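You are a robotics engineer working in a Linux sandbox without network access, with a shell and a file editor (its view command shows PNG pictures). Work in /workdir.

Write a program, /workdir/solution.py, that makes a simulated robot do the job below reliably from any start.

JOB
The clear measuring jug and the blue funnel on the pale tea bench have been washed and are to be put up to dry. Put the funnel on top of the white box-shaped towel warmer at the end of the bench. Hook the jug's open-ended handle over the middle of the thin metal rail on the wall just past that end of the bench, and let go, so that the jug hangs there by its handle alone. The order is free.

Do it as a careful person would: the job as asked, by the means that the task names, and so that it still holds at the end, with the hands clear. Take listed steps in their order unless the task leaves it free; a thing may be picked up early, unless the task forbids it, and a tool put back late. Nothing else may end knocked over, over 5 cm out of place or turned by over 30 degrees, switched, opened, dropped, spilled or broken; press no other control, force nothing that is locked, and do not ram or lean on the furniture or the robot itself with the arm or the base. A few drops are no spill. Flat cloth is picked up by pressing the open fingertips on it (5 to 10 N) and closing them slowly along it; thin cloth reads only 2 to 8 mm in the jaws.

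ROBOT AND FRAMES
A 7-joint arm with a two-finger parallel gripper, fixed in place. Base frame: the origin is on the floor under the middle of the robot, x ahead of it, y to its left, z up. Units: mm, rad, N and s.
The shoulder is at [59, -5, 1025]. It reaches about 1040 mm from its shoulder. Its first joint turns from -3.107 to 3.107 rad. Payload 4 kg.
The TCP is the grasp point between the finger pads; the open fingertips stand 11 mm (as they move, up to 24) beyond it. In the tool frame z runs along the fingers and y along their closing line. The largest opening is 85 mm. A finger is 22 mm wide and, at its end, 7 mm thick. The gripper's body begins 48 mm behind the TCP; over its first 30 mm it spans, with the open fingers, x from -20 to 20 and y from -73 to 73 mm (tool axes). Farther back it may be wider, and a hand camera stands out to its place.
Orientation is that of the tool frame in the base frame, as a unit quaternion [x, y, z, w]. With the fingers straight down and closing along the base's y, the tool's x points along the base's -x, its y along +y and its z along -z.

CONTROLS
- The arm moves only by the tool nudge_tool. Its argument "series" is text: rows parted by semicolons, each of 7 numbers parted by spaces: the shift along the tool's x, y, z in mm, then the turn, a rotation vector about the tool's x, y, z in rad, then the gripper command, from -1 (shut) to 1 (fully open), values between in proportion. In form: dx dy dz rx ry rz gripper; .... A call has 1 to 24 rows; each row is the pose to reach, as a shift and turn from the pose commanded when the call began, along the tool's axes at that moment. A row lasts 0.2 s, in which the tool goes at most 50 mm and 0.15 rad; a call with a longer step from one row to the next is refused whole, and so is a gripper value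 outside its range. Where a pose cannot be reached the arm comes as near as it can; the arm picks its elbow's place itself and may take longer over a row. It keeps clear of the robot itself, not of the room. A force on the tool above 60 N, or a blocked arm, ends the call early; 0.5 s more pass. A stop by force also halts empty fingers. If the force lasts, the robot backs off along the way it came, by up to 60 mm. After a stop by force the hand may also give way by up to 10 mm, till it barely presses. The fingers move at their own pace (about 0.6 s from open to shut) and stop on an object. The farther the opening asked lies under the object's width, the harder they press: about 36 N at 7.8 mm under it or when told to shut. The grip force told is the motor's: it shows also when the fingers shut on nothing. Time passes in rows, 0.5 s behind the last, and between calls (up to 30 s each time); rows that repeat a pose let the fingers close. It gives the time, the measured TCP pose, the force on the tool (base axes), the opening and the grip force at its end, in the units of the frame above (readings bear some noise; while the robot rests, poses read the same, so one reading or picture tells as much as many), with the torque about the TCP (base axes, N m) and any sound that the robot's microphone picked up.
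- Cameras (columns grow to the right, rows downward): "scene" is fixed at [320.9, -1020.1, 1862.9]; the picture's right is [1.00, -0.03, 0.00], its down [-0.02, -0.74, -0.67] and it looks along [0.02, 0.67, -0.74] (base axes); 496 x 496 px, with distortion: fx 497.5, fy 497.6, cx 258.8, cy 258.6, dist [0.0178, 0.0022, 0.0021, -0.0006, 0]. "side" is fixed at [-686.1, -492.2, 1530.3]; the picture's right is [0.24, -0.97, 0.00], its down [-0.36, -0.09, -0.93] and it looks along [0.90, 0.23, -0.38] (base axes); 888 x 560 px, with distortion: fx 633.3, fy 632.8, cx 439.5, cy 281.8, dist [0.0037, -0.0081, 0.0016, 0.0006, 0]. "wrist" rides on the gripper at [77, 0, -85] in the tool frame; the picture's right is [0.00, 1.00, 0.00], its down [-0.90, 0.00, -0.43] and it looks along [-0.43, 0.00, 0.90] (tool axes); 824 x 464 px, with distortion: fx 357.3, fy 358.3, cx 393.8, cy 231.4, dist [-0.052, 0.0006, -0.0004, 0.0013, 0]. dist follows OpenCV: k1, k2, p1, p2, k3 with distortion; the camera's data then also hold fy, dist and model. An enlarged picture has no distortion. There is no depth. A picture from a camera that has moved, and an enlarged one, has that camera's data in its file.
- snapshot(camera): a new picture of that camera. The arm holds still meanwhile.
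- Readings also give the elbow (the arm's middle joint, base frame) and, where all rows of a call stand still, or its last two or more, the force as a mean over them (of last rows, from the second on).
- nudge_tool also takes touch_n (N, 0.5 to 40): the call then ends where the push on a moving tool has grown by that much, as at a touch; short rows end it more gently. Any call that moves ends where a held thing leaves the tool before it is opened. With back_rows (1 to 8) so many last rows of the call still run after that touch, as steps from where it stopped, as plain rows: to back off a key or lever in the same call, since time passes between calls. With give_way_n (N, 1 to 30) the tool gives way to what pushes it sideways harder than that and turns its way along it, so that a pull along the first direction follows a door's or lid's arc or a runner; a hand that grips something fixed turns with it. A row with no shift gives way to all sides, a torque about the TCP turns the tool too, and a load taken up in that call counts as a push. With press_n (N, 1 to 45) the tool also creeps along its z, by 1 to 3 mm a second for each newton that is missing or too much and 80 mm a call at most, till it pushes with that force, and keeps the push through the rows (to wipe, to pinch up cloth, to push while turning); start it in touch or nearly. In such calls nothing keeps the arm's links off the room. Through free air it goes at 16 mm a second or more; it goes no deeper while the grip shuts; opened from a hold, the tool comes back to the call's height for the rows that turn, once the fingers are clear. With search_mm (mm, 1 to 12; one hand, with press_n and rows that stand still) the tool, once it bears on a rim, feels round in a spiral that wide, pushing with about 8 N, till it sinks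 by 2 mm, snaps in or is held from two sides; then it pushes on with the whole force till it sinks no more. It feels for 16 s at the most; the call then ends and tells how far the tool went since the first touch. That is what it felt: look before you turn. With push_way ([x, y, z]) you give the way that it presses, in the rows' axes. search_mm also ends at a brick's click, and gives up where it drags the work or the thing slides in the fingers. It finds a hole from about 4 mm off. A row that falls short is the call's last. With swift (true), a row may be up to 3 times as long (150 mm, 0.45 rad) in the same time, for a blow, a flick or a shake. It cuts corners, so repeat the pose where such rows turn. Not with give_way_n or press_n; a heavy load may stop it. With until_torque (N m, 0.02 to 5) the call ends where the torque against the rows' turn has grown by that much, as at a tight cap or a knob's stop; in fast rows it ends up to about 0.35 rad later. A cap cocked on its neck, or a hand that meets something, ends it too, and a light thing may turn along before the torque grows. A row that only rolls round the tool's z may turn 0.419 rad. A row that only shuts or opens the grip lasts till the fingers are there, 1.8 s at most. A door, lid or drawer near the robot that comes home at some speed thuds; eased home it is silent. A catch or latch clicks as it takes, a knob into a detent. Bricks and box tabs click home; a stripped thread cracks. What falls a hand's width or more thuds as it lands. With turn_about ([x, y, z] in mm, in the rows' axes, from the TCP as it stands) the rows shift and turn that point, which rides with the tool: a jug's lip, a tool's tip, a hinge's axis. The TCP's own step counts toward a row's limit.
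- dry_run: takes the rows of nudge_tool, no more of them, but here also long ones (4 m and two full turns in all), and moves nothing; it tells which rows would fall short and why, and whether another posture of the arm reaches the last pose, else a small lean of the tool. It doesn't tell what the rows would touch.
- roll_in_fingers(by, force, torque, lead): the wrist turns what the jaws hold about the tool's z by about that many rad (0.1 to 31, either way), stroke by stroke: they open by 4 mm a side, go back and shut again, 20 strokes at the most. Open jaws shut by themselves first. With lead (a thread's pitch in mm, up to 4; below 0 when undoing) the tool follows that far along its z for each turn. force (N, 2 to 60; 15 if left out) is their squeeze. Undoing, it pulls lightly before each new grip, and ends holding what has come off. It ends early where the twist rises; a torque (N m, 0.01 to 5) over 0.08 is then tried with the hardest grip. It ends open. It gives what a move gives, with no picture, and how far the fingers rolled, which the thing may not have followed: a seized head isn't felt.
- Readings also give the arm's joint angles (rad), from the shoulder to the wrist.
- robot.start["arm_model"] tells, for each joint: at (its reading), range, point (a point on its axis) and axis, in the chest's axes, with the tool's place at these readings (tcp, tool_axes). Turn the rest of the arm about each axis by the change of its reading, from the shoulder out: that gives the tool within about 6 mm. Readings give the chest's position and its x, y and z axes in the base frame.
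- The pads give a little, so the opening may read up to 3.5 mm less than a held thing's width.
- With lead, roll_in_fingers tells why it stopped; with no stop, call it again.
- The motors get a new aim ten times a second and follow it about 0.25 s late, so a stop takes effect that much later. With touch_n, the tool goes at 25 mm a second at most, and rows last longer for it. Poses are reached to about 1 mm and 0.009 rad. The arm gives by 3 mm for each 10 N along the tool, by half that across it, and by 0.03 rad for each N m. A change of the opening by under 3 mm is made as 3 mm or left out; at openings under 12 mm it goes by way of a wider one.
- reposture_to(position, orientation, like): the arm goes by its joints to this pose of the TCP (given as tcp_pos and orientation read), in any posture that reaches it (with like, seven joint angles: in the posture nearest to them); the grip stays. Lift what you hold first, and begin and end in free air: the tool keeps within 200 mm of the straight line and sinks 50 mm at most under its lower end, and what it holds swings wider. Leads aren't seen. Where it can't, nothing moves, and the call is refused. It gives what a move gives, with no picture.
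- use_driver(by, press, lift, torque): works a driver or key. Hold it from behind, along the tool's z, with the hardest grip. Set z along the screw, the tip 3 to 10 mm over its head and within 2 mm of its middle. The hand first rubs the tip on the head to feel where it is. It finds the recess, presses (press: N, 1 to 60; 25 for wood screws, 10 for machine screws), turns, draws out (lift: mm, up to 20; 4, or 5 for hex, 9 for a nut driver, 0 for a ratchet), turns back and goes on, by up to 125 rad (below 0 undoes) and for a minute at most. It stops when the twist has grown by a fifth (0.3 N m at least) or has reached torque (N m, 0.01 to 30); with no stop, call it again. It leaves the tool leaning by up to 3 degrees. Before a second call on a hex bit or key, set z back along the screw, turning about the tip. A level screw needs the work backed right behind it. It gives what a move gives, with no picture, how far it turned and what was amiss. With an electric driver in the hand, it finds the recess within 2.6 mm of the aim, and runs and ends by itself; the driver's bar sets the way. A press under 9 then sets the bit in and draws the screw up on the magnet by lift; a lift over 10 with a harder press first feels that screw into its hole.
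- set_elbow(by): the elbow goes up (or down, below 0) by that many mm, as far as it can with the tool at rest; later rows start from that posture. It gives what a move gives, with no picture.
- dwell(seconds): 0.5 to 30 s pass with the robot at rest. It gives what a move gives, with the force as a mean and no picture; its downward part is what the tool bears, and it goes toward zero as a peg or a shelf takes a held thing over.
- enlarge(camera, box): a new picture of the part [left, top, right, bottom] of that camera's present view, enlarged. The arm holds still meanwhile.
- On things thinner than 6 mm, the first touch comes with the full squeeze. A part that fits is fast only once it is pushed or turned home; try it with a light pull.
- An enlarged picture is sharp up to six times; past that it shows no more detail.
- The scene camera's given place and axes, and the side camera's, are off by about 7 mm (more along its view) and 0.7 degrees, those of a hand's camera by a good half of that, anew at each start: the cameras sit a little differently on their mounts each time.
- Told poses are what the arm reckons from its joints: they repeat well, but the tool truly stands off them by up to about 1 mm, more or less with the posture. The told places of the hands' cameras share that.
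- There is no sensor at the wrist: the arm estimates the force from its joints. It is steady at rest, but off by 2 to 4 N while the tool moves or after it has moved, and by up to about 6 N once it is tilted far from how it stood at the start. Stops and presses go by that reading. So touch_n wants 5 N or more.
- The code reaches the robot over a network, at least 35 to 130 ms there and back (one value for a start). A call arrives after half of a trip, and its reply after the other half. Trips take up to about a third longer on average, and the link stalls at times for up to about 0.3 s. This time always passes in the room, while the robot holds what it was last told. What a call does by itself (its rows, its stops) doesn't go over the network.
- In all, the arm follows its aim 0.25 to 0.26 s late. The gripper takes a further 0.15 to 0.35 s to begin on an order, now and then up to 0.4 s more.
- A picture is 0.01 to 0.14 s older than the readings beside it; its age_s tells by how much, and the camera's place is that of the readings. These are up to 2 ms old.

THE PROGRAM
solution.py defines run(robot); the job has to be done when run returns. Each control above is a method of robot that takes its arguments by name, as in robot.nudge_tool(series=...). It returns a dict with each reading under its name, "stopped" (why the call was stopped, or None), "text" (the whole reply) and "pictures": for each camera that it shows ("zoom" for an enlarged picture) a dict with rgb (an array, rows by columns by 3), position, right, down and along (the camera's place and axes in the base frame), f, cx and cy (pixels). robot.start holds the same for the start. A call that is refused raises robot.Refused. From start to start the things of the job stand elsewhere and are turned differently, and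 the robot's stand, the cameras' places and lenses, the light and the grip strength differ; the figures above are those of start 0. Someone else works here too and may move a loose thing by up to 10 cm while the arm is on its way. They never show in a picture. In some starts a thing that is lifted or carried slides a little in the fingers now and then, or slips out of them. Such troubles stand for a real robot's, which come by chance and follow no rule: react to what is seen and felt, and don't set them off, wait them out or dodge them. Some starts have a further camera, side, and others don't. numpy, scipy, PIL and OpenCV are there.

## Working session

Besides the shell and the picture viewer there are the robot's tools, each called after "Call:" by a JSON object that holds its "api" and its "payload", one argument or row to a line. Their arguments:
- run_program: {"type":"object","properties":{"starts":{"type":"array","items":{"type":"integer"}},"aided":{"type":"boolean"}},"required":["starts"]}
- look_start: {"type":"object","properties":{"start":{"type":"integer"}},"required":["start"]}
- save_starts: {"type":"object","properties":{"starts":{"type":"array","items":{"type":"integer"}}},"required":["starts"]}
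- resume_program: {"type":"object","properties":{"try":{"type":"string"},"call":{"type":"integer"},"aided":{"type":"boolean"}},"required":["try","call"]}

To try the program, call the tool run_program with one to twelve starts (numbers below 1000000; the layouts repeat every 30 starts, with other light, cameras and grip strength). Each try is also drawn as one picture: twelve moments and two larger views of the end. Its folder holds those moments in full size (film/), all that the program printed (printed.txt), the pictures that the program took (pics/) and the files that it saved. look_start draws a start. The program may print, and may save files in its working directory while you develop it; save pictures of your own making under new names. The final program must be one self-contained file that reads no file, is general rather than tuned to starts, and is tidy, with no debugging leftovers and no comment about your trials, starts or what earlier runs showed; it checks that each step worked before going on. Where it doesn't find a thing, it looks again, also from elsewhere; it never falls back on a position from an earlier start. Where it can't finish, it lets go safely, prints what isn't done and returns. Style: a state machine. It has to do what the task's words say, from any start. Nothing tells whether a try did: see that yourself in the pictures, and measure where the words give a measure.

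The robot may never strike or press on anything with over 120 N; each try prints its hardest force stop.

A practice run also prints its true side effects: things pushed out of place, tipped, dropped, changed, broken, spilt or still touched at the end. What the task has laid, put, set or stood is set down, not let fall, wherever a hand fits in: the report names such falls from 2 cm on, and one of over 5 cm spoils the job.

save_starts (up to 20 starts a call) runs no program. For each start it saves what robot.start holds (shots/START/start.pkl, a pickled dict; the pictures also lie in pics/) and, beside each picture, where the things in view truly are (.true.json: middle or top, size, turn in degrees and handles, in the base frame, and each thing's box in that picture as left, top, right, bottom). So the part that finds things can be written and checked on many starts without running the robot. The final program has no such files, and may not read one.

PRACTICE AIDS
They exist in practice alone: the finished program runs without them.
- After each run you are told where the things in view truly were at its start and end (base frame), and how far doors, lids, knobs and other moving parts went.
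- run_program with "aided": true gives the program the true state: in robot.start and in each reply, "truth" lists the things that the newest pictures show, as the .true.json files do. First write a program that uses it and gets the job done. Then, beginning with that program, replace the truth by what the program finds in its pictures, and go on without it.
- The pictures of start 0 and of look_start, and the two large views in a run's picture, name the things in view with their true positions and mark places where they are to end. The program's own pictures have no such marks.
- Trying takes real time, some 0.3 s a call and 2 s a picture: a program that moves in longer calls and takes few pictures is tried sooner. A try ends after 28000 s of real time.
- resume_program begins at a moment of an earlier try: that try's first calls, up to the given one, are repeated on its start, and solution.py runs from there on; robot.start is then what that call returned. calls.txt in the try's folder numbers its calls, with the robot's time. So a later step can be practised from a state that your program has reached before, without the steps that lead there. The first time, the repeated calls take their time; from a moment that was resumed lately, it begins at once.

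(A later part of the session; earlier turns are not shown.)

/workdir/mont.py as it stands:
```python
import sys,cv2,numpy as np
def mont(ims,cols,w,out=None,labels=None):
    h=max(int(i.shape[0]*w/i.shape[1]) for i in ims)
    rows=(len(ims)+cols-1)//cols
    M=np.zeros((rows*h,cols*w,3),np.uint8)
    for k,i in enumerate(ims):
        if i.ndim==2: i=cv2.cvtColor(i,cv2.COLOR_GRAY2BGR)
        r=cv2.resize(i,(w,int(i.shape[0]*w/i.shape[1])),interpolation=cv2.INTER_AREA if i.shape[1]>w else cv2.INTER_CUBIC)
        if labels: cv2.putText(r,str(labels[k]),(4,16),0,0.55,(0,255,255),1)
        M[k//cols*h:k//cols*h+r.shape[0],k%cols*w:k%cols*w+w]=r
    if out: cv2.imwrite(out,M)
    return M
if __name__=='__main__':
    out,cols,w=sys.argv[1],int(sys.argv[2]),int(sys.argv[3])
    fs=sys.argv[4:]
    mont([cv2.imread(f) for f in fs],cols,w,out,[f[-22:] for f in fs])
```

```bash
cd /workdir/dev && cat p5_things.py p6_job.py debug.py
```

```text
# -------------------------------------------------------------------- things
# A hold is the tool's pose in the thing's frame. Each comes with a cost, in
# mm of clearance that it is worth to do without it.

class Jug:
    """Pinched by its rim, with the camera over the handle."""

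    name, task = "jug", "the jug is not hung on the rail"
    shape, balls = staticmethod(jug_shape), JUG_BALLS
    opening, widths = 43.0, (1.0, 12.0)     # fingers on the way in; shut on it
    least_match = 0.25
    standing = (3, 3, 1.5, 0, 0, 0.04)      # how far off it may be on the bench,
    sliding = (2, 2, 6, 0.03, 0.06, 0.1)    # and in the fingers, about `pivot`
    pivot = shift(120 * Z)
    way_out = np.array([0, 0, -1.0])        # the hand's way to and from the hold, in the tool frame

    @staticmethod
    def find(pictures, bench):
        groups = standing_guesses(bench, 8, np.arange(0, 360, 12) * DEG)
        return search(jug_shape, pictures, groups, (4, 4, 1, 0, 0, 0.1), keep=8)

    @classmethod
    def find_again(cls, pictures, pose):
        """Fit the body near a pose, then try the handle all round it."""
        body, _ = search_near(jug_shape, pictures, pose, cls.standing)
        turned = [[body @ turn(yaw * Z)] for yaw in np.arange(0, 360, 3) * DEG]
        return search(jug_shape, pictures, turned, cls.standing)

    @staticmethod
    def holds(pose):
        for side, from_handle in itertools.product((-1, 1), range(60, 121, 10)):
            outward = level(side * from_handle * DEG)
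            yield (frame(55 * outward + (JUG_HEIGHT - 25) * Z, -Z - 0.07 * outward, side * np.cross(outward, Z)),
                   0.3 * abs(from_handle - 90))


class Funnel:
    """Held by its stem, with the hand aslant so that it reaches the warmer's top."""

    name, task = "funnel", "the funnel is not on the towel warmer"
    shape, balls = staticmethod(funnel_shape), FUNNEL_BALLS
    opening, widths = 45.0, (5.0, 22.0)
    least_match = 0.25
    standing = (3, 3, 1.5, 0, 0, 0)
    way_out = np.array([0.45, 0, -0.9])

    @staticmethod
    def find(pictures, bench):
        return search(funnel_shape, pictures, standing_guesses(bench, 4, [0]), (3, 3, 1, 0, 0, 0))

    @classmethod
    def find_again(cls, pictures, pose):
        return search_near(funnel_shape, pictures, pose, cls.standing)

    @staticmethod
    def holds(pose):
        for heading, slant in itertools.product(range(-100, 1, 10), (45, 50, 55, 60)):
            along = np.sin(slant * DEG) * level(heading * DEG - bearing(pose[:3, 0])) - np.cos(slant * DEG) * Z
            yield (frame(96 * Z - 9 * along, along, Z),
                   0.1 * abs(heading + 70) + 0.5 * abs(slant - 58))


# ----------------------------------------------------------------------- job

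# Survey views: heading, the camera's distance from the shoulder, its height, its pitch.
WALL_VIEWS = [(0, 340, 1270, 60), (0, 410, 1380, 75), (25, 380, 1330, 60), (-20, 380, 1330, 60)]
WARMER_VIEWS = [(-55, 500, 1460, 80), (-80, 490, 1370, 90), (-60, 400, 1450, 60), (-40, 470, 1480, 70)]
# Views of a place: heading, counted from the place's bearing from the robot; pitch; distance.
RAIL_VIEWS = [(-10, 82, 260), (0, 58, 270), (-20, 70, 300), (10, 70, 250)]
BENCH_VIEWS = [(-15, 80, 520), (20, 68, 450), (0, 62, 480), (50, 70, 420), (-30, 75, 450)]
CLOSE_VIEWS = [(-15, 85, 300), (25, 68, 300), (0, 72, 300), (50, 70, 300), (-10, 58, 320), (10, 58, 320)]
TOP_VIEWS = [(0, 58, 270), (-12, 52, 300), (12, 52, 300)]
ATTEMPTS = 6        # setbacks allowed for the survey and for each thing
TOUCH = 5.5         # N


def view(target, heading, pitch, distance):
    """The tool's pose for an upright picture of a point; angles in degrees."""
    along = np.cos(pitch * DEG) * level(heading * DEG) - np.sin(pitch * DEG) * Z
    return frame(target - distance * along, along, level((heading - 90) * DEG)) @ inverse(MOUNT)


def views(target, table):
    return [view(target, bearing(target) / DEG + aside, pitch, distance) for aside, pitch, distance in table]


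class State(enum.Enum):
    FIND_RAIL = enum.auto()
    FIND_WARMER = enum.auto()
    NEXT_THING = enum.auto()
    LOCATE = enum.auto()
    APPROACH = enum.auto()
    GRIP = enum.auto()
    LIFT = enum.auto()
    CARRY_TO_RAIL = enum.auto()
    HOOK = enum.auto()
    CARRY_TO_WARMER = enum.auto()
    SET_DOWN = enum.auto()
    LET_GO = enum.auto()
    CHECK = enum.auto()
    RECOVER = enum.auto()
    PUT_BACK = enum.auto()
    END = enum.auto()


class Job:
    """The state machine: the method named after a state does its step and gives the next state."""

    def __init__(self, robot):
        self.room = Room()
        self.arm = Arm(robot, self.room)
        self.rail = self.warmer = self.bench = None
        self.waiting, self.done = [Jug, Funnel], []
        self.thing = None       # the thing in work
        self.stand = None       # its pose on the bench
        self.held = None        # its pose in the tool frame while the fingers hold it
        self.way_in = []        # the tool's poses on the last stretch to where it is to stay
        self.setbacks = 0

    def run(self):
        state = State.FIND_RAIL
        while state is not State.END:
            try:
                state = getattr(self, state.name.lower())()
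            except Trouble as trouble:
                print(f"{state.name}: {trouble}")
                self.setbacks += 1
                state = State.RECOVER if self.setbacks < 2 * ATTEMPTS else State.END
        left = [thing.task for thing in (Jug, Funnel) if thing not in self.done]
        print("Not done: " + "; ".join(left) if left else "The jug hangs on the rail and the funnel is on the warmer.")

    # States

    def find_rail(self):
        rough = self.seek("rail", rail_shape, self.survey_views(WALL_VIEWS), find_rail, 0.15)
        self.room.set_rail(rough)
        self.rail = self.seek("rail", rail_shape, views(place(rough), RAIL_VIEWS),
                              lambda pictures: find_rail_again(pictures, rough), 0.2)
        self.room.set_rail(self.rail)
        return State.FIND_WARMER

    def find_warmer(self):
        self.warmer = self.seek("towel warmer", warmer_shape, self.survey_views(WARMER_VIEWS),
                                lambda pictures: find_warmer(pictures, self.rail[:3, 0]), 0.22)
        self.bench = self.warmer @ shift(-WARMER_HEIGHT * Z)
        self.room.set_warmer(self.warmer)
        return State.NEXT_THING

    def next_thing(self):
        if not self.waiting:
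            return State.END
        self.thing, self.setbacks = self.waiting.pop(0), 0
        return State.LOCATE

    def locate(self):
        thing = self.thing
        self.arm.set_opening(WIDEST)
        rough = self.seek(thing.name, thing.shape, views(apply(self.bench, (-290, 60, 50)), BENCH_VIEWS), self.scan_bench, 0.3)
        self.stand = self.seek(thing.name, thing.shape, views(apply(rough, 60 * Z), CLOSE_VIEWS),
                               lambda pictures: thing.find_again(pictures, rough), thing.least_match)
        return State.APPROACH

    def approach(self):
        """Close in by stages, looking at each whether the thing is still in its place."""
        thing, arm = self.thing, self.arm
        arm.set_opening(thing.opening)
        hold = self.choose_hold()
        arm.travel(self.stand @ hold @ shift(130 * thing.way_out))
        for distance, leeway in ((70, 8), (0, 5)):
            if arm.glide(self.stand @ hold @ shift(distance * thing.way_out), touch_n=8):
                raise Trouble("the fingers met something")
            seen, score = search_near(thing.shape, [arm.picture()], self.stand, thing.standing)
            if score < thing.least_match or apart(seen, self.stand)[0] > leeway:
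                raise Trouble(f"the {thing.name} is not where it was")
            self.stand = seen
        arm.glide(self.stand @ hold)
        return State.GRIP

    def grip(self):
        self.arm.set_opening(0)
        self.room.things.pop(self.thing.name)
        self.held = inverse(self.arm.pose) @ self.stand
        self.look_in_hand()
        return State.LIFT

    def lift(self):
        """Off the bench, then upward along the line with the most room."""
        arm = self.arm
        arm.glide(shift(12 * Z) @ arm.pose, step=5)
        ways = [between(arm.pose, shift(aside * level(heading * DEG) + 110 * Z) @ arm.pose, 15)
                for aside in (0, 50, 100) for heading in range(90, 271, 30)]
        ways.sort(key=lambda way: np.exp(-arm.hand_clearance(way).clip(None, 2 * CLEARANCE) / 15).mean())
        way = next((way for way in ways if arm.reaches(way[-1], 5)), None)
        if way is None:
            raise Trouble("there is no room to lift")
        arm.follow(way)
        self.look_in_hand()
        return self.carry_state()

    def carry_to_rail(self):
        self.arm.travel(self.tool_for(self.on_rail(15, 170, -20)))
        return State.HOOK

    def hook(self):
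        """Lower the handle's open end behind the rail until the rail lies in its bend."""
        arm = self.arm
        for tilt, height in ((15, -10), (12, 60), (28, 100)):
            self.look_in_hand()
            self.way_in.append(arm.pose)
            if arm.glide(self.tool_for(self.on_rail(tilt, JUG_SLOT, height)), touch_n=8):
                raise Trouble("the jug met something on its way over the rail")
        self.lower(lambda jug: apply(jug, JUG_HOOK)[2] - place(self.rail)[2])
        jug = arm.pose @ self.held
        if np.hypot(*apply(inverse(self.rail) @ jug, JUG_HOOK)[::2]) > 12:
            raise Trouble("the rail is not in the handle's bend")
        swing = turn((lean(jug) - (JUG_HANG_TILT - 4) * DEG) * self.rail[:3, 1], place(self.rail))
        arm.glide(swing @ arm.pose, step=5, touch_n=8)
        return State.LET_GO

    def carry_to_warmer(self):
        self.carry_over(self.warmer)
        return State.SET_DOWN

    def set_down(self):
        self.stand_on(self.warmer)
        return State.LET_GO

    def let_go(self):
        self.release()
        return State.CHECK

    def check(self):
        """See, with the hand clear, that the thing stays where it belongs."""
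        thing, self.way_in = self.thing, []
        self.arm.set_opening(WIDEST)
        if thing is Jug:
            wanted = self.on_rail(JUG_HANG_TILT, JUG_HOOK[0], JUG_HOOK[2])
            poses = views(place(self.rail) - 20 * Z, RAIL_VIEWS)
            spread, about = (2, 10, 2, 0.05, 0.06, 0.1), shift(JUG_HOOK)
        else:
            wanted, poses = self.warmer, views(apply(self.warmer, 40 * Z), TOP_VIEWS)
            spread, about = (15, 15, 3, 0, 0, 0), np.eye(4)
        pose = self.seek(f"{thing.name} in its place", thing.shape, poses,
                         lambda pictures: search_near(thing.shape, pictures, wanted, spread, about), 0.22)
        self.room.things[thing.name] = placed(pose, thing.balls)
        self.done.append(thing)
        return State.NEXT_THING

    def recover(self):
        """Get back into free air, then try again or give this thing up."""
        again = self.setbacks < ATTEMPTS
        if self.thing is None:
            return State.FIND_RAIL if self.setbacks < 2 else State.END
        if self.holding():
            while self.way_in:
                self.arm.glide(self.way_in.pop(), touch_n=15)
            if not again:
                return State.PUT_BACK
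            lifted = place(self.arm.pose @ self.held)[2] > place(self.bench)[2] + 60
            return self.carry_state() if lifted else State.LIFT
        self.release()
        if self.way_in:
            return State.CHECK
        return State.LOCATE if again else State.NEXT_THING

    def put_back(self):
        self.carry_over(self.stand)
        self.stand_on(self.stand)
        self.way_in = []
        self.release()
        return State.NEXT_THING

    # Looking

    def survey_views(self, table):
        foot = self.arm.chain.shoulder * (1, 1, 0)
        return [view(foot + out * level(heading * DEG) + height * Z, heading, pitch, 0)
                for heading, out, height, pitch in table]

    def seek(self, name, shape, poses, find, least_match):
        """Look from one pose after another, until two pictures both show what is sought."""
        pictures = []
        for pose in filter(self.arm.reaches, poses):
            self.arm.travel(pose)
            pictures = pictures[-1:] + [self.arm.picture()]
            if len(pictures) == 2:
                found, _ = find(pictures)
                if all(match(shape, [picture], found, 1) >= least_match for picture in pictures):
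                    return found
        raise Trouble(f"the {name} was not seen")

    def scan_bench(self, pictures):
        """Note what stands on the bench as being in the way; gives the find for the thing in work."""
        finds = {thing: thing.find(pictures, self.bench) for thing in (Jug, Funnel) if thing not in self.done}
        for thing, (pose, score) in finds.items():
            if score >= 0.35:
                self.room.things[thing.name] = placed(pose, thing.balls)
        return finds[self.thing]

    def holding(self):
        narrowest, widest = self.thing.widths
        return self.held is not None and narrowest < self.arm.opening < widest

    def look_in_hand(self):
        """Check the hold, and measure how the thing sits in the fingers now."""
        thing = self.thing
        if not self.holding():
            raise Trouble(f"the {thing.name} is not in the fingers")
        if thing is Jug:
            picture = self.arm.picture()
            pose, score = search_near(thing.shape, [picture], picture.tool @ self.held, thing.sliding, thing.pivot)
            if score >= 0.22:
                self.held = inverse(picture.tool) @ pose
        self.arm.load = placed(self.held, thing.balls)

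    # Handling

    def choose_hold(self):
        """The hold within reach that leaves the hand the most room."""
        thing, arm = self.thing, self.arm
        self.room.things.pop(thing.name, None)
        rated = []
        for hold, cost in thing.holds(self.stand):
            postures = [arm.chain.posture(self.stand @ hold @ shift(back * thing.way_out)) for back in (0, 45, 90, 130)]
            if all(p is not None for p in postures) and np.ptp(postures, axis=0).max() < 1.5:
                gap = arm.clearance(postures).min()
                if gap > 2:
                    wrist_bend = min(np.abs(postures)[:, 5].min(), 0.4)
                    rated.append((min(gap, CLEARANCE) + 0.01 * gap + 20 * wrist_bend - cost, hold))
        self.room.things[thing.name] = placed(self.stand, thing.balls)
        if not rated:
            raise Trouble(f"the hand can't get at the {thing.name}")
        return max(rated, key=lambda entry: entry[0])[1]

    def carry_state(self):
        return State.CARRY_TO_RAIL if self.thing is Jug else State.CARRY_TO_WARMER

    def tool_for(self, pose):
        """The tool's pose that puts the held thing at a pose."""
        return pose @ inverse(self.held)

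    def on_rail(self, tilt, x, z):
        """The jug's pose, base tilted toward the wall (degrees), with the rail's middle at its point x, z."""
        return self.rail @ turn(-tilt * DEG * Y) @ shift((-x, 0, -z))

    def carry_over(self, spot):
        """Bring the held thing upright over a spot, the hand coming from the robot's side."""
        above = shift(50 * Z) @ spot
        if self.thing is Funnel:
            heading = bearing(place(spot) - self.arm.chain.shoulder)
            above = above @ turn((heading - bearing(self.tool_for(above)[:3, 2])) * Z)
        tools = (self.tool_for(above @ turn(yaw * DEG * Z)) for yaw in (0, 20, -20, 40, -40, 60))
        tool = next((tool for tool in tools if self.arm.reaches(tool, -5)), None)
        if tool is None:
            raise Trouble("the place to set it down is out of reach")
        self.arm.travel(tool)

    def stand_on(self, spot):
        """Lower the held thing, upright, until the surface at a spot bears it."""
        self.look_in_hand()
        self.way_in.append(self.arm.pose)
        upright = frame(place(spot) + 18 * Z, Z, (self.arm.pose @ self.held)[:3, 0])
        self.arm.glide(self.tool_for(upright), touch_n=8)
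        self.lower(lambda pose: place(pose)[2] - place(spot)[2])

    def lower(self, gap):
        """Go down to a touch that comes where it is due, or twice at one height.

        gap gives, for a pose of the held thing, how far it still has to go.
        """
        arm = self.arm
        for _ in range(4):
            before = gap(arm.pose @ self.held)
            if not arm.glide(shift(-(before + 16) * Z) @ arm.pose, step=2, touch_n=TOUCH):
                break
            self.look_in_hand()
            left = gap(arm.pose @ self.held)
            if left < 8 or before - left < 3:
                return
        raise Trouble(f"the {self.thing.name} did not come to rest where it should")

    def release(self):
        """Open the fingers and draw them back the way that they point."""
        arm = self.arm
        if self.holding():
            self.room.things[self.thing.name] = placed(arm.pose @ self.held, self.thing.balls)
        self.held, arm.load = None, arm.load[:0]
        arm.set_opening(max(self.thing.opening, arm.asked))
        for distance in (110, 80, 50):
            away = arm.pose @ shift(distance * self.thing.way_out)
            if arm.reaches(away, -5):
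                arm.glide(away, step=12)
                break


def run(robot):
    Job(robot).run()


# ---- development wrapper
import pickle as _pk, time as _tm, traceback as _tb, builtins as _bi
_run = run
def run(robot):
    np.set_printoptions(suppress=True, precision=1, linewidth=200)
    F = open('dbg.txt', 'w'); LOG = []; S = dict(state='start', clock=0, job=None, depth=0)
    def out(*a): print(*a, file=F, flush=True)
    class R:
        start = robot.start; Refused = robot.Refused
        def __getattr__(s, n):
            def f(**k):
                try: r = getattr(robot, n)(**k)
                except robot.Refused as e: out('   REFUSED', n, e, k); raise
                if 'tcp_pos' in r:
                    S['clock'] = r['clock']; S['last'] = r
                    out('   ', n[:5], '%.1f' % r['clock'], r['tcp_pos'], np.round(r['joint angles'], 2).tolist(), 'w', r['grip_width'], 'F', r['contact_force'], (r['stopped'] or '')[:70],
                        'dq %.2f' % np.abs(np.array(k['like']) - r['joint angles']).max() if 'like' in k else '')
                if n == 'enlarge':
                    S['truth'] = T = {t['name']: t for t in r.get('truth', [])}
                    LOG.append(dict(tag=S['state'], cam='wrist', pic=r['pictures']['zoom'], width=S['job'].arm.opening, truth=T, fits=[]))
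                    out('    PIC', len(LOG) - 1, *[(k_[-3:], T[k_]['centre'], T[k_]['yaw'], T[k_]['tilt']) for k_ in ('measuring jug', 'funnel') if k_ in T])
                return r
            return f
    G = globals()
    def wrapfit(n):
        g = G[n]
        def f(shape, pictures, *a, **k):
            t = _tm.process_time(); S['depth'] += 1
            try: pose, sc = g(shape, pictures, *a, **k)
            finally: S['depth'] -= 1
            if S['depth'] == 0:
                T = S.get('truth', {}); e = ''
                if shape is jug_shape and 'measuring jug' in T: e = 'handle err %s' % (apply(inverse(pose), T['measuring jug']['handles'][0]) - (94, 0, 80))
                if shape is funnel_shape and 'funnel' in T:
                    c = apply(inverse(pose), T['funnel']['centre']); e = 'centre err %s' % (c - inverse(pose)[:3, :3] @ (10 * level(T['funnel']['yaw'] * DEG)) - 62.5 * Z)
                if shape is rail_shape and 'cloth rail bar' in T: e = 'err %s' % (place(pose) + 9 * Z - T['cloth rail bar']['top'])
                if shape is warmer_shape and 'towel warmer top' in T: e = 'err %s' % (place(pose) - T['towel warmer top']['top'])
                out('  FIT', S['state'], shape.__name__, n, '/'.join('%.2f' % match(shape, [p], pose, 1)[0] for p in pictures), place(pose), 'yaw %.1f lean %.1f' % (bearing(pose[:3, 0]) / DEG, lean(pose) / DEG), 'in tool', place(inverse(pictures[-1].tool) @ pose), e, '%.1fs' % (_tm.process_time() - t))
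                LOG[-1]['fits'].append((shape.__name__, pose, sc))
            return pose, sc
        G[n] = f
    wrapfit('search'); wrapfit('search_near')
    job = S['job'] = Job(R())
    def wrapstate(n):
        g = getattr(job, n)
        def f():
            S['state'] = n; out('STATE', n, S['clock'])
            try: return g()
            except Trouble as t: out('TROUBLE', n, t); raise
        setattr(job, n, f)
    for st in State:
        if st is not State.END: wrapstate(st.name.lower())
    _lih = job.look_in_hand
    def lih():
        if job.thing is Funnel and 'truth' in robot.start:
            p = job.arm.picture(); T = S['truth']['funnel']
            out('  FUNNEL in tool', apply(inverse(p.tool), T['centre']), 'tilt', T['tilt'], 'w', job.arm.opening, T['foot_top_z'])
        _lih()
    job.look_in_hand = lih
    if '_tweak' in G: G['_tweak'](job, robot, S, out)
    try: job.run()
    except Exception: out(_tb.format_exc()); raise
    finally:
        for l in LOG: l['mount'] = job.arm.mount
        _pk.dump(LOG, open('log.pkl', 'wb'))
```

```bash
cd /workdir/dev && cat p1_shapes.py p2_vision.py p3_find.py tools.py ed.py
```

```text
# -------------------------------------------------------------------- shapes
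# A shape takes the eye's place in the thing's own frame and gives the outline
# seen from there, as rows of a point, its tangent and its weight.

def curve(points, weight=1.0):
    points = np.asarray(points, float)
    return np.c_[points, unit(np.gradient(points, axis=0)), np.full(len(points), weight)]


def line(start, end, count, weight=1.0):
    return curve(np.linspace(start, end, count), weight)


def ring(radius, height, count):
    return curve([radius * level(2 * np.pi * k / count) + height * Z for k in range(count)])


class Surface:
    """A tube-like skin given as a stack of closed rings."""

    def __init__(self, rings):
        self.points = np.asarray(rings, float)
        self.next = np.roll(self.points, -1, axis=1)
        around = self.next - np.roll(self.points, 1, axis=1)
        self.normals = unit(np.cross(around, np.gradient(self.points, axis=0)))

    def silhouette(self, eye, weight=1.0):
        facing = ((self.points - eye) * self.normals).sum(axis=2)
        after = np.roll(facing, -1, axis=1)
        turning = facing * after < 0
        share = (facing[turning] / (facing - after)[turning])[:, None]
        points = self.points[turning] * (1 - share) + self.next[turning] * share
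        normals = self.normals[turning] * (1 - share) + np.roll(self.normals, -1, 1)[turning] * share
        return np.c_[points, unit(np.cross(normals, points - eye)), np.full(len(points), weight)]


def lathe(radii, heights):
    """A surface round the z axis; radii has a row per height and a column per bearing."""
    angles = np.linspace(0, 2 * np.pi, radii.shape[1], endpoint=False)
    return Surface(np.stack([radii * np.cos(angles), radii * np.sin(angles),
                             np.broadcast_to(heights, radii.shape)], axis=2))


# The hand, in the tool frame.

def finger_shape(eye):
    """The edges of the open fingers' pads."""
    right = np.vstack([line((11, 44.4, 6), (11, 44.4, -25.4), 14),
                       line((11, 49.6, 6), (11, 49.6, -25.4), 14),
                       line((-10.5, 42.6, 5), (-10.5, 42.6, -25.4), 20),
                       line((-6, 42.6, 10.9), (6, 42.6, 10.9), 8),
                       line((10.2, 43.5, 9.4), (10.2, 48.5, 9.4), 8),
                       line((11, 45.3, -26.4), (11, 48.7, -26.4), 6)])
    return np.vstack([right, right * (1, -1, 1, 1, -1, 1, 1)])


def fingertip(opening):
    """How far the fingertips stand beyond the TCP."""
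    return 24 - 13 * (opening / 85) ** 2


def finger_parts(opening):
    """The convex parts of the hand that stand in the camera's view."""
    inner, tip = opening / 2, fingertip(opening)
    for side in (-1, 1):
        root = corners((-14, 14), (side * (inner + 1), side * (inner + 30)), [tip - 42])
        yield corners((-12, 12), (side * (inner - 1), side * (inner + 13)), (tip + 1, tip - 42))
        yield np.vstack([root, corners((-20, 20), (side * 7, side * 70), [-75])])
    yield corners((-15, 15), (-25, 25), (-50, -75))


def hand_balls(opening):
    """Balls (x, y, z, radius) that cover the hand and its cameras."""
    inner, tip = opening / 2, fingertip(opening)
    side = np.array([(0, inner + 5, tip - 10, 13), (0, inner + 16, tip - 46, 20),
                     (0, 52 + inner / 4, -72, 16), (58, 26, -152, 22)])
    middle = [(0, 0, -72, 28), (82, 0, -100, 18), (-36, 0, -103, 26)]
    middle += [(0, 0, z, 40) for z in range(-125, -290, -40)]
    return np.vstack([middle, side, side * (1, -1, 1, 1)])


# The jug: origin in the middle of its base, z up, x toward the handle.

JUG_HEIGHT = 145.0
JUG_SLOT = 73.0                         # x of the middle of the gap between body and handle
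JUG_HOOK = np.array([81.0, 0, 118.0])   # where the rail lies in the bend of the handle
JUG_HANG_TILT = 38                      # degrees by which it leans when it hangs
JUG_BALLS = np.array([(0, 0, 45, 54), (0, 0, 95, 58), (-64, 0, 136, 12), (76, 0, 134, 13)]
                     + [(94, 0, z, 12) for z in (32, 65, 100, 130)]
                     + [(*(r * level(a))[:2], z, 18) for r, z in ((37, 14), (46, 131))
                        for a in np.arange(8) * np.pi / 4])


def jug_radius(z):
    return 50 + 10 * z / JUG_HEIGHT


def jug_body():
    z = np.linspace(2, JUG_HEIGHT, 14)[:, None]
    from_spout = np.linspace(-np.pi, np.pi, 48, endpoint=False)
    spout = 13 * np.exp(-(from_spout / 0.33) ** 2) * np.clip(1 - (JUG_HEIGHT - z) / 42, 0, 1) ** 2
    return lathe(jug_radius(z) + spout, z)


def jug_handle():
    bend = [(80 + 14 * np.sin(a), 0, 122 + 14 * np.cos(a)) for a in np.linspace(0, np.pi / 2, 8)]
    spine = curve([(x, 0, 136) for x in range(62, 80, 3)] + bend
                  + [(94, 0, z) for z in range(112, 30, -10)])[:, None]
    angles = np.linspace(0, 2 * np.pi, 16, endpoint=False)[:, None]
    return Surface(spine[..., :3] + 11.7 * np.cos(angles) * Y
                   + 5.8 * np.sin(angles) * np.cross(spine[..., 3:6], Y))


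JUG_BODY, JUG_HANDLE = jug_body(), jug_handle()
JUG_RIMS = np.vstack([curve(JUG_BODY.points[-1]), curve(JUG_BODY.points[0, ::2])])


def jug_shape(eye):
    return np.vstack([JUG_RIMS, JUG_BODY.silhouette(eye), JUG_HANDLE.silhouette(eye)])


# The funnel: origin in the middle of its mouth, z along its stem.

FUNNEL_BALLS = np.array([(0, 0, 32, 32), (0, 0, 68, 12), (0, 0, 85, 10), (0, 0, 101, 10), (0, 0, 117, 10)]
                        + [(*(50 * level(a))[:2], 10, 12) for a in np.arange(12) * np.pi / 6])


def funnel_body():
    z = np.linspace(7, 125, 20)[:, None]
    return lathe(np.repeat(np.interp(z, (6, 72.5, 125), (58, 8.2, 5.7)), 32, axis=1), z)


FUNNEL_BODY = funnel_body()
FUNNEL_RIMS = np.vstack([ring(58, 5.5, 40), ring(4.3, 125, 10)])


def funnel_shape(eye):
    return np.vstack([FUNNEL_RIMS, FUNNEL_BODY.silhouette(eye)])


# The towel warmer: origin in the middle of its top, x toward the wall.

WARMER_HEIGHT = 340.0
WARMER_FRONT, WARMER_BACK, WARMER_SIDE = -166.0, 138.0, 207.0


def warmer_shape(eye):
    front, back, side, door_gap, door_foot = WARMER_FRONT, WARMER_BACK, WARMER_SIDE, -137, -281
    edges = [line((x, 10 - side, -3), (x, side - 10, -3), 20) for x in (front, door_gap, back)]
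    edges += [line((front + 10, y, -3), (back - 10, y, -3), 20) for y in (-side, side)]
    if eye[0] < front:
        edges += [line((front, y, -10), (front, y, door_foot), 10) for y in (-side, side)]
        edges += [line((front, -side, door_foot), (front, side, door_foot), 20)]
    return np.vstack(edges)


# The rail: origin in the middle of its bar, x toward the wall.

RAIL_RADIUS, RAIL_END, RAIL_TO_WALL = 9.0, 305.0, 65.0


def bar_shape(eye, end=160.0):
    """A length of shiny bar: two edges, streaks on the side that mirrors the room, none beside it."""
    across = unit(np.cross(Y, eye)) * RAIL_RADIUS
    bands = {-1.45: -1.0, -1: 1.5, -0.65: 0.5, -0.3: 0.5, 0: 0.5, 1: 1.5, 1.45: -0.6}
    return np.vstack([line(across * offset - end * Y, across * offset + end * Y, 14, weight)
                      for offset, weight in bands.items()])


def rail_shape(eye):
    """The whole bar, with its two posts and their round wall plates."""
    parts = [bar_shape(eye, RAIL_END - 5)]
    plate = apply(turn(np.pi / 2 * Y), ring(22.5, RAIL_TO_WALL - 2, 24)[:, :3])
    for post in (-287.5 * Y, 287.5 * Y):
        across = 8 * unit(np.cross(X, eye - post))
        parts += [curve(post + plate)]
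        parts += [line(post + 14 * X + a, post + 48 * X + a, 8) for a in (across, -across)]
    return np.vstack(parts)
# -------------------------------------------------------------------- vision

MOUNT = frame((76.7, 0, -85), (-0.43, 0, 0.903), Y)   # the wrist camera in the tool frame
EDGE_WAYS = 12      # edge directions told apart
UNSEEN = 0.12       # match counted for an outline point that a picture can't show


def edge_kernels():
    v, u = np.mgrid[-7:8, -7:8]
    for angle in np.arange(EDGE_WAYS) * np.pi / EDGE_WAYS:
        along = u * np.cos(angle) + v * np.sin(angle)
        across = v * np.cos(angle) - u * np.sin(angle)
        kernel = across * np.exp(-across ** 2 / 2 - along ** 2 / 12.5)
        yield (2 * kernel / np.abs(kernel).sum()).astype(np.float32)


def camera_pose(shot):
    return frame(shot["position"], shot["along"], np.asarray(shot["right"]))


class Picture:
    """A distortion-free wrist picture, with the poses of the camera and the tool."""

    def __init__(self, shot, tool, mount, opening):
        self.rgb = np.asarray(shot["rgb"])
        self.focal, self.middle = shot["f"], np.array([shot["cx"], shot["cy"]])
        self.tool, self.opening = tool, opening
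        self.edge_maps = {}
        self.set_mount(mount)

    def set_mount(self, mount):
        self.camera = self.tool @ mount
        hand = np.zeros(self.rgb.shape[:2], np.uint8)
        for part in finger_parts(self.opening):
            pixels = self.project(apply(self.tool, part)).astype(np.int32)
            cv2.fillConvexPoly(hand, cv2.convexHull(pixels), 1)
        self.hand = hand > 0

    def from_tool(self):
        """This picture with the tool frame as its world, and the camera where it is meant to be."""
        view = copy.copy(self)
        view.tool, view.camera = np.eye(4), MOUNT
        return view

    def project(self, points):
        local = apply(inverse(self.camera), points)
        return self.middle + self.focal * local[..., :2] / np.maximum(local[..., 2:], 1.0)

    def edges(self, slack):
        """For each direction, how clearly (0 to 1) an edge runs within slack pixels.

        Contrast counts relative to its neighbourhood, so that the faint outline
        of a clear thing weighs as much as a bold one and soft shadows drop out.
        """
        if not self.edge_maps:
            grey = self.rgb.astype(np.float32).mean(axis=2)
            slopes = np.array([np.abs(cv2.filter2D(grey, -1, k)) for k in edge_kernels()])
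            around = cv2.GaussianBlur(slopes.max(axis=0), (0, 0), 4) + 0.15
            clear = np.clip((slopes / around - 1) / 1.2, 0, 1)
            self.edge_maps[0] = (255 * clear).astype(np.uint8)
        if slack not in self.edge_maps:
            spread = [cv2.GaussianBlur(m.astype(np.float32), (0, 0), slack) * np.hypot(1, slack)
                      for m in self.edge_maps[0]]
            self.edge_maps[slack] = np.minimum(spread, 255).astype(np.uint8)
        return self.edge_maps[slack]

    def match(self, shape, poses, slack):
        """How well the shape's outline meets edges, for each of some neighbouring poses."""
        eye = poses[0, :3, :3].T @ (place(self.camera) - poses[:, :3, 3].mean(axis=0))
        points, tangents, weights = np.split(shape(eye).T.astype(np.float32), [3, 6])
        seen_from = (inverse(self.camera) @ poses).astype(np.float32)
        x, y, z = (seen_from[:, :3, :3] @ points + seen_from[:, :3, 3:]).swapaxes(0, 1)
        dx, dy, dz = (seen_from[:, :3, :3] @ tangents).swapaxes(0, 1)
        depth = np.maximum(z, 1)
        way = np.rint(np.arctan2(dy * z - y * dz, dx * z - x * dz) * (EDGE_WAYS / np.pi))
        u = np.rint(float(self.middle[0]) + self.focal * x / depth).astype(int)
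        v = np.rint(float(self.middle[1]) + self.focal * y / depth).astype(int)
        rows, columns = self.hand.shape
        seen = (z > 20) & (u >= 0) & (u < columns) & (v >= 0) & (v < rows)
        u, v = u * seen, v * seen
        if shape is not finger_shape:
            seen &= ~self.hand[v, u]
        found = self.edges(slack)[way.astype(int) % EDGE_WAYS, v, u] / 255
        return np.where(seen, found, UNSEEN) @ weights[0] / weights.clip(0).sum()


def match(shape, pictures, poses, slack):
    poses = np.reshape(poses, (-1, 4, 4))
    return np.mean([picture.match(shape, poses, slack) for picture in pictures], axis=0)


def refine(shape, pictures, pose, spread, slacks=(4, 2, 1), about=np.eye(4)):
    """Climb from a pose to the best match nearby; gives that pose and its match.

    spread holds the expected errors, three shifts and three turns, in the frame
    `about` (relative to the shape). A zero holds that freedom fixed.
    """
    random = np.random.default_rng(0)
    best, scatter = np.zeros(6), np.eye(6)
    for slack in np.repeat(slacks, 6):
        tries = best + random.standard_normal((160, 6)) @ np.linalg.cholesky(scatter).T
        tries[0] = best
        poses = pose @ about @ displacements(tries * spread) @ inverse(about)
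        scores = match(shape, pictures, poses, slack)
        top = np.argsort(0.001 * (tries ** 2).sum(axis=1) - scores)[:20]
        steps = tries[top] - best
        scatter = 0.4 * scatter + 0.6 * steps.T @ steps / len(top) + 1e-4 * np.eye(6)
        best = tries[top[:8]].mean(axis=0)
    return poses[top[0]], scores[top[0]]


def search(shape, pictures, groups, spread, keep=4, about=np.eye(4)):
    """The best pose and its match, refined from the best few of many guesses.

    The guesses come in groups of neighbours that show much the same outline.
    """
    groups = [np.array(group) for group in groups]
    scores = np.concatenate([match(shape, pictures, group, 4) for group in groups])
    guesses = np.concatenate(groups)
    found = []
    for _ in range(keep):
        guess = guesses[scores.argmax()]
        found.append(refine(shape, pictures, guess, spread, about=about))
        scores[np.abs((guesses - guess) * (80, 80, 80, 1)).max(axis=(1, 2)) < 3 * max(spread)] = -1
    return max(found, key=lambda result: result[1])


def search_near(shape, pictures, pose, spread, about=np.eye(4)):
    """Like search, for a thing that is within about `spread` (see refine) of a pose."""
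    tries = np.random.default_rng(1).standard_normal((6000, 6)) * spread
    tries[:2000] *= np.linspace(0, 1, 2000)[:, None]
    guesses = pose @ about @ displacements(tries) @ inverse(about)
    return search(shape, pictures, [guesses], np.minimum(spread, [2] * 3 + [0.025] * 3), 5, about)


def grid(xs, ys, zs, pose=np.eye(4)):
    """Copies of a pose, shifted to every point of a grid."""
    offsets = corners(xs, ys, zs)
    return displacements(np.c_[offsets, 0 * offsets]) @ pose


def find_mount(pictures):
    """The camera's true pose in the tool frame, from where the open fingers show."""
    views = [picture.from_tool() for picture in pictures]
    steps = np.arange(-12, 13, 1.5)
    guesses = grid(steps, steps, steps)
    guess = guesses[match(finger_shape, views, guesses, 2).argmax()]
    hand, _ = refine(finger_shape, views, guess, [1.5] * 3 + [0.004] * 3, (2, 1, 0, 0), MOUNT)
    return inverse(hand) @ MOUNT


def find_rail(pictures):
    """Look for a level bar across the space ahead of the robot."""
    heights = np.arange(850, 1250, 6)
    groups = [grid(np.arange(x, x + 60, 6), [0], heights[k:k + 12], turn(yaw * Z))
              for x in range(480, 840, 60) for k in range(0, len(heights), 12)
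              for yaw in np.arange(-6, 7, 3) * DEG]
    return find_rail_again(pictures, search(bar_shape, pictures, groups, (3, 0, 3, 0, 0, 0.02))[0])


def find_rail_again(pictures, pose):
    """Fit the bar near a pose, then try the posts all along it."""
    bar, _ = search_near(bar_shape, pictures, pose, (4, 0, 4, 0, 0, 0.01))
    along = bar @ grid([0], np.arange(-400, 400, 3), [0])
    return search(rail_shape, pictures, np.array_split(along, 10), (2, 4, 2, 0, 0, 0.005))


def find_warmer(pictures, wall):
    """Look for the warmer's box, square to the wall, on the robot's right."""
    heights, square = np.arange(1060, 1221, 10), turn(bearing(wall) * Z)
    groups = [grid([x], np.arange(-850, -300, 10), heights, square) for x in range(300, 750, 8)]
    return search(warmer_shape, pictures, groups, (5, 5, 5, 0, 0, 0.01), keep=6)


def standing_guesses(bench, step, yaws):
    """Upright poses all over the bench in front of the warmer, in groups."""
    block = np.arange(0, 96, step)
    return [bench @ grid(x + block, y + block, [0], turn(yaw * Z))
            for x in (-390, -294) for y in range(-320, 220, 96) for yaw in yaws]


import pickle,cv2,numpy as np,glob,sys,time
sys.path.insert(0,'/workdir')
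from mont import mont
for f in sorted(glob.glob('/workdir/dev/p[0-9]_*.py')): exec(compile(open(f).read(),f,'exec'),globals())
np.set_printoptions(suppress=True,precision=2,linewidth=160)
MOUNT0=frame([76.7,0,-85],[-0.43,0,0.903],Y)
def load(run):
    L=pickle.load(open(sorted(glob.glob(f'/workdir/runs/{run}*/log.pkl'),key=len)[0],'rb'))
    for l in L:
        l['P']=Picture(l['pic'],camera_pose(l['pic'])@inverse(MOUNT0),MOUNT0,l['width'])
        if l['cam']!='wrist': l['P'].hand[:]=False
    return L
def draw(P,items,S=2,crop=None,gamma=0.7,mask=False):
    a=np.clip((P.rgb[:,:,::-1]/255.)**gamma*255,0,255).astype(np.uint8)
    if mask: a[P.hand,2]=np.minimum(a[P.hand,2].astype(int)+60,255)
    a=cv2.resize(a,None,fx=S,fy=S,interpolation=cv2.INTER_CUBIC); allp=[]
    for k,(shape,pose) in enumerate(items):
        o=shape(apply(inverse(pose),place(P.camera))); uv=(P.project(apply(pose,o[:,:3]))+.5)*S-.5; allp.append(uv)
        for q,w in zip(uv,o[:,6]):
            if abs(q).max()<1e4: cv2.circle(a,tuple(np.rint(q).astype(int)),1,[(0,200,0),(255,0,255),(255,0,0)][k%3] if w>0 else (0,0,255),-1)
    if crop=='auto':
        c=np.vstack(allp); lo=c.min(0)-20; hi=c.max(0)+20; m=(lo+hi)/2; h=(hi-lo).max()/2
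        a=a[max(0,int(m[1]-h)):max(10,int(m[1]+h)),max(0,int(m[0]-h)):max(10,int(m[0]+h))]
    elif crop: a=a[crop[1]*S:crop[3]*S,crop[0]*S:crop[2]*S]
    return a
def calib(L,sp=(4,4,4,.005,.005,.005)):
    Ps=[]
    for l in L:
        if l['cam']=='wrist' and l['width']>84 and len(Ps)<4:
            P=Picture(l['pic'],np.eye(4),MOUNT0,85); P.edge_maps=l['P'].edge_maps; Ps.append(P)
    g=np.arange(-12,12.1,1.5); G=np.array([shift(v) for v in corners(g,g,g)])
    s=match(finger_shape,Ps,G,2)
    T,sc=refine(finger_shape,Ps,G[s.argmax()],[1.5,1.5,1.5,.004,.004,.004],(2,1,0,0),MOUNT0)
    m=inverse(T)@MOUNT0
    for l in L:
        if l['cam']=='wrist': l['P'].set_mount(m)
    return m,sc,T,Ps
def tjug(l,off=13.3):
    j=l['truth']['measuring jug']; u=level(j['yaw']*DEG); c=np.array(j['centre']); h=np.array(j['handles'][0])
    th=np.arcsin((h-c)[2]/np.linalg.norm(h-c))-np.arctan2(7.5,80.3) if j['tilt']>1 else 0
    R=frame([0,0,0],Z,u)@turn(-th*Y)
    return shift(c+[0,0,.5*(th==0)])@R@shift([-off,0,-72.5])
def tfun(l):
    j=l['truth']['funnel']; return shift(np.array(j['centre'])-10*level(j['yaw']*DEG)-62*Z)
def twarm(l): return shift(l['truth']['towel warmer top']['top'])
def trail(l): return shift(l['truth']['cloth rail bar']['top']-9*Z)
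def load2(run):
    L=pickle.load(open(f'/workdir/runs/{run}/log.pkl','rb'))
    for l in L: l['P']=Picture(l['pic'],camera_pose(l['pic'])@inverse(MOUNT),l['mount'],l['width'])
    return L
def show(run,idx,cols=3,w=640):
    L=load2(run)
    mont([draw(L[i]['P'],[(globals()[n],p) for n,p,s in L[i]['fits'][-2:]],1) for i in idx],cols,w,'/workdir/pics/m1.png',['%d %s %s'%(i,L[i]['tag'],[round(f[2],2) for f in L[i]['fits']]) for i in idx])
if __name__=='__main__': show(sys.argv[1],[int(a) for a in sys.argv[2:]])
def sub(f,*pairs):
    p='/workdir/dev/'+f; s=open(p).read()
    for a,b in zip(pairs[::2],pairs[1::2]):
        if isinstance(a,tuple):
            i=s.index(a[0]); j=s.index(a[1],i) if a[1] else len(s); s=s[:i]+b+s[j:]
        else:
            assert s.count(a)==1,(s.count(a),a); s=s.replace(a,b)
    open(p,'w').write(s)
```

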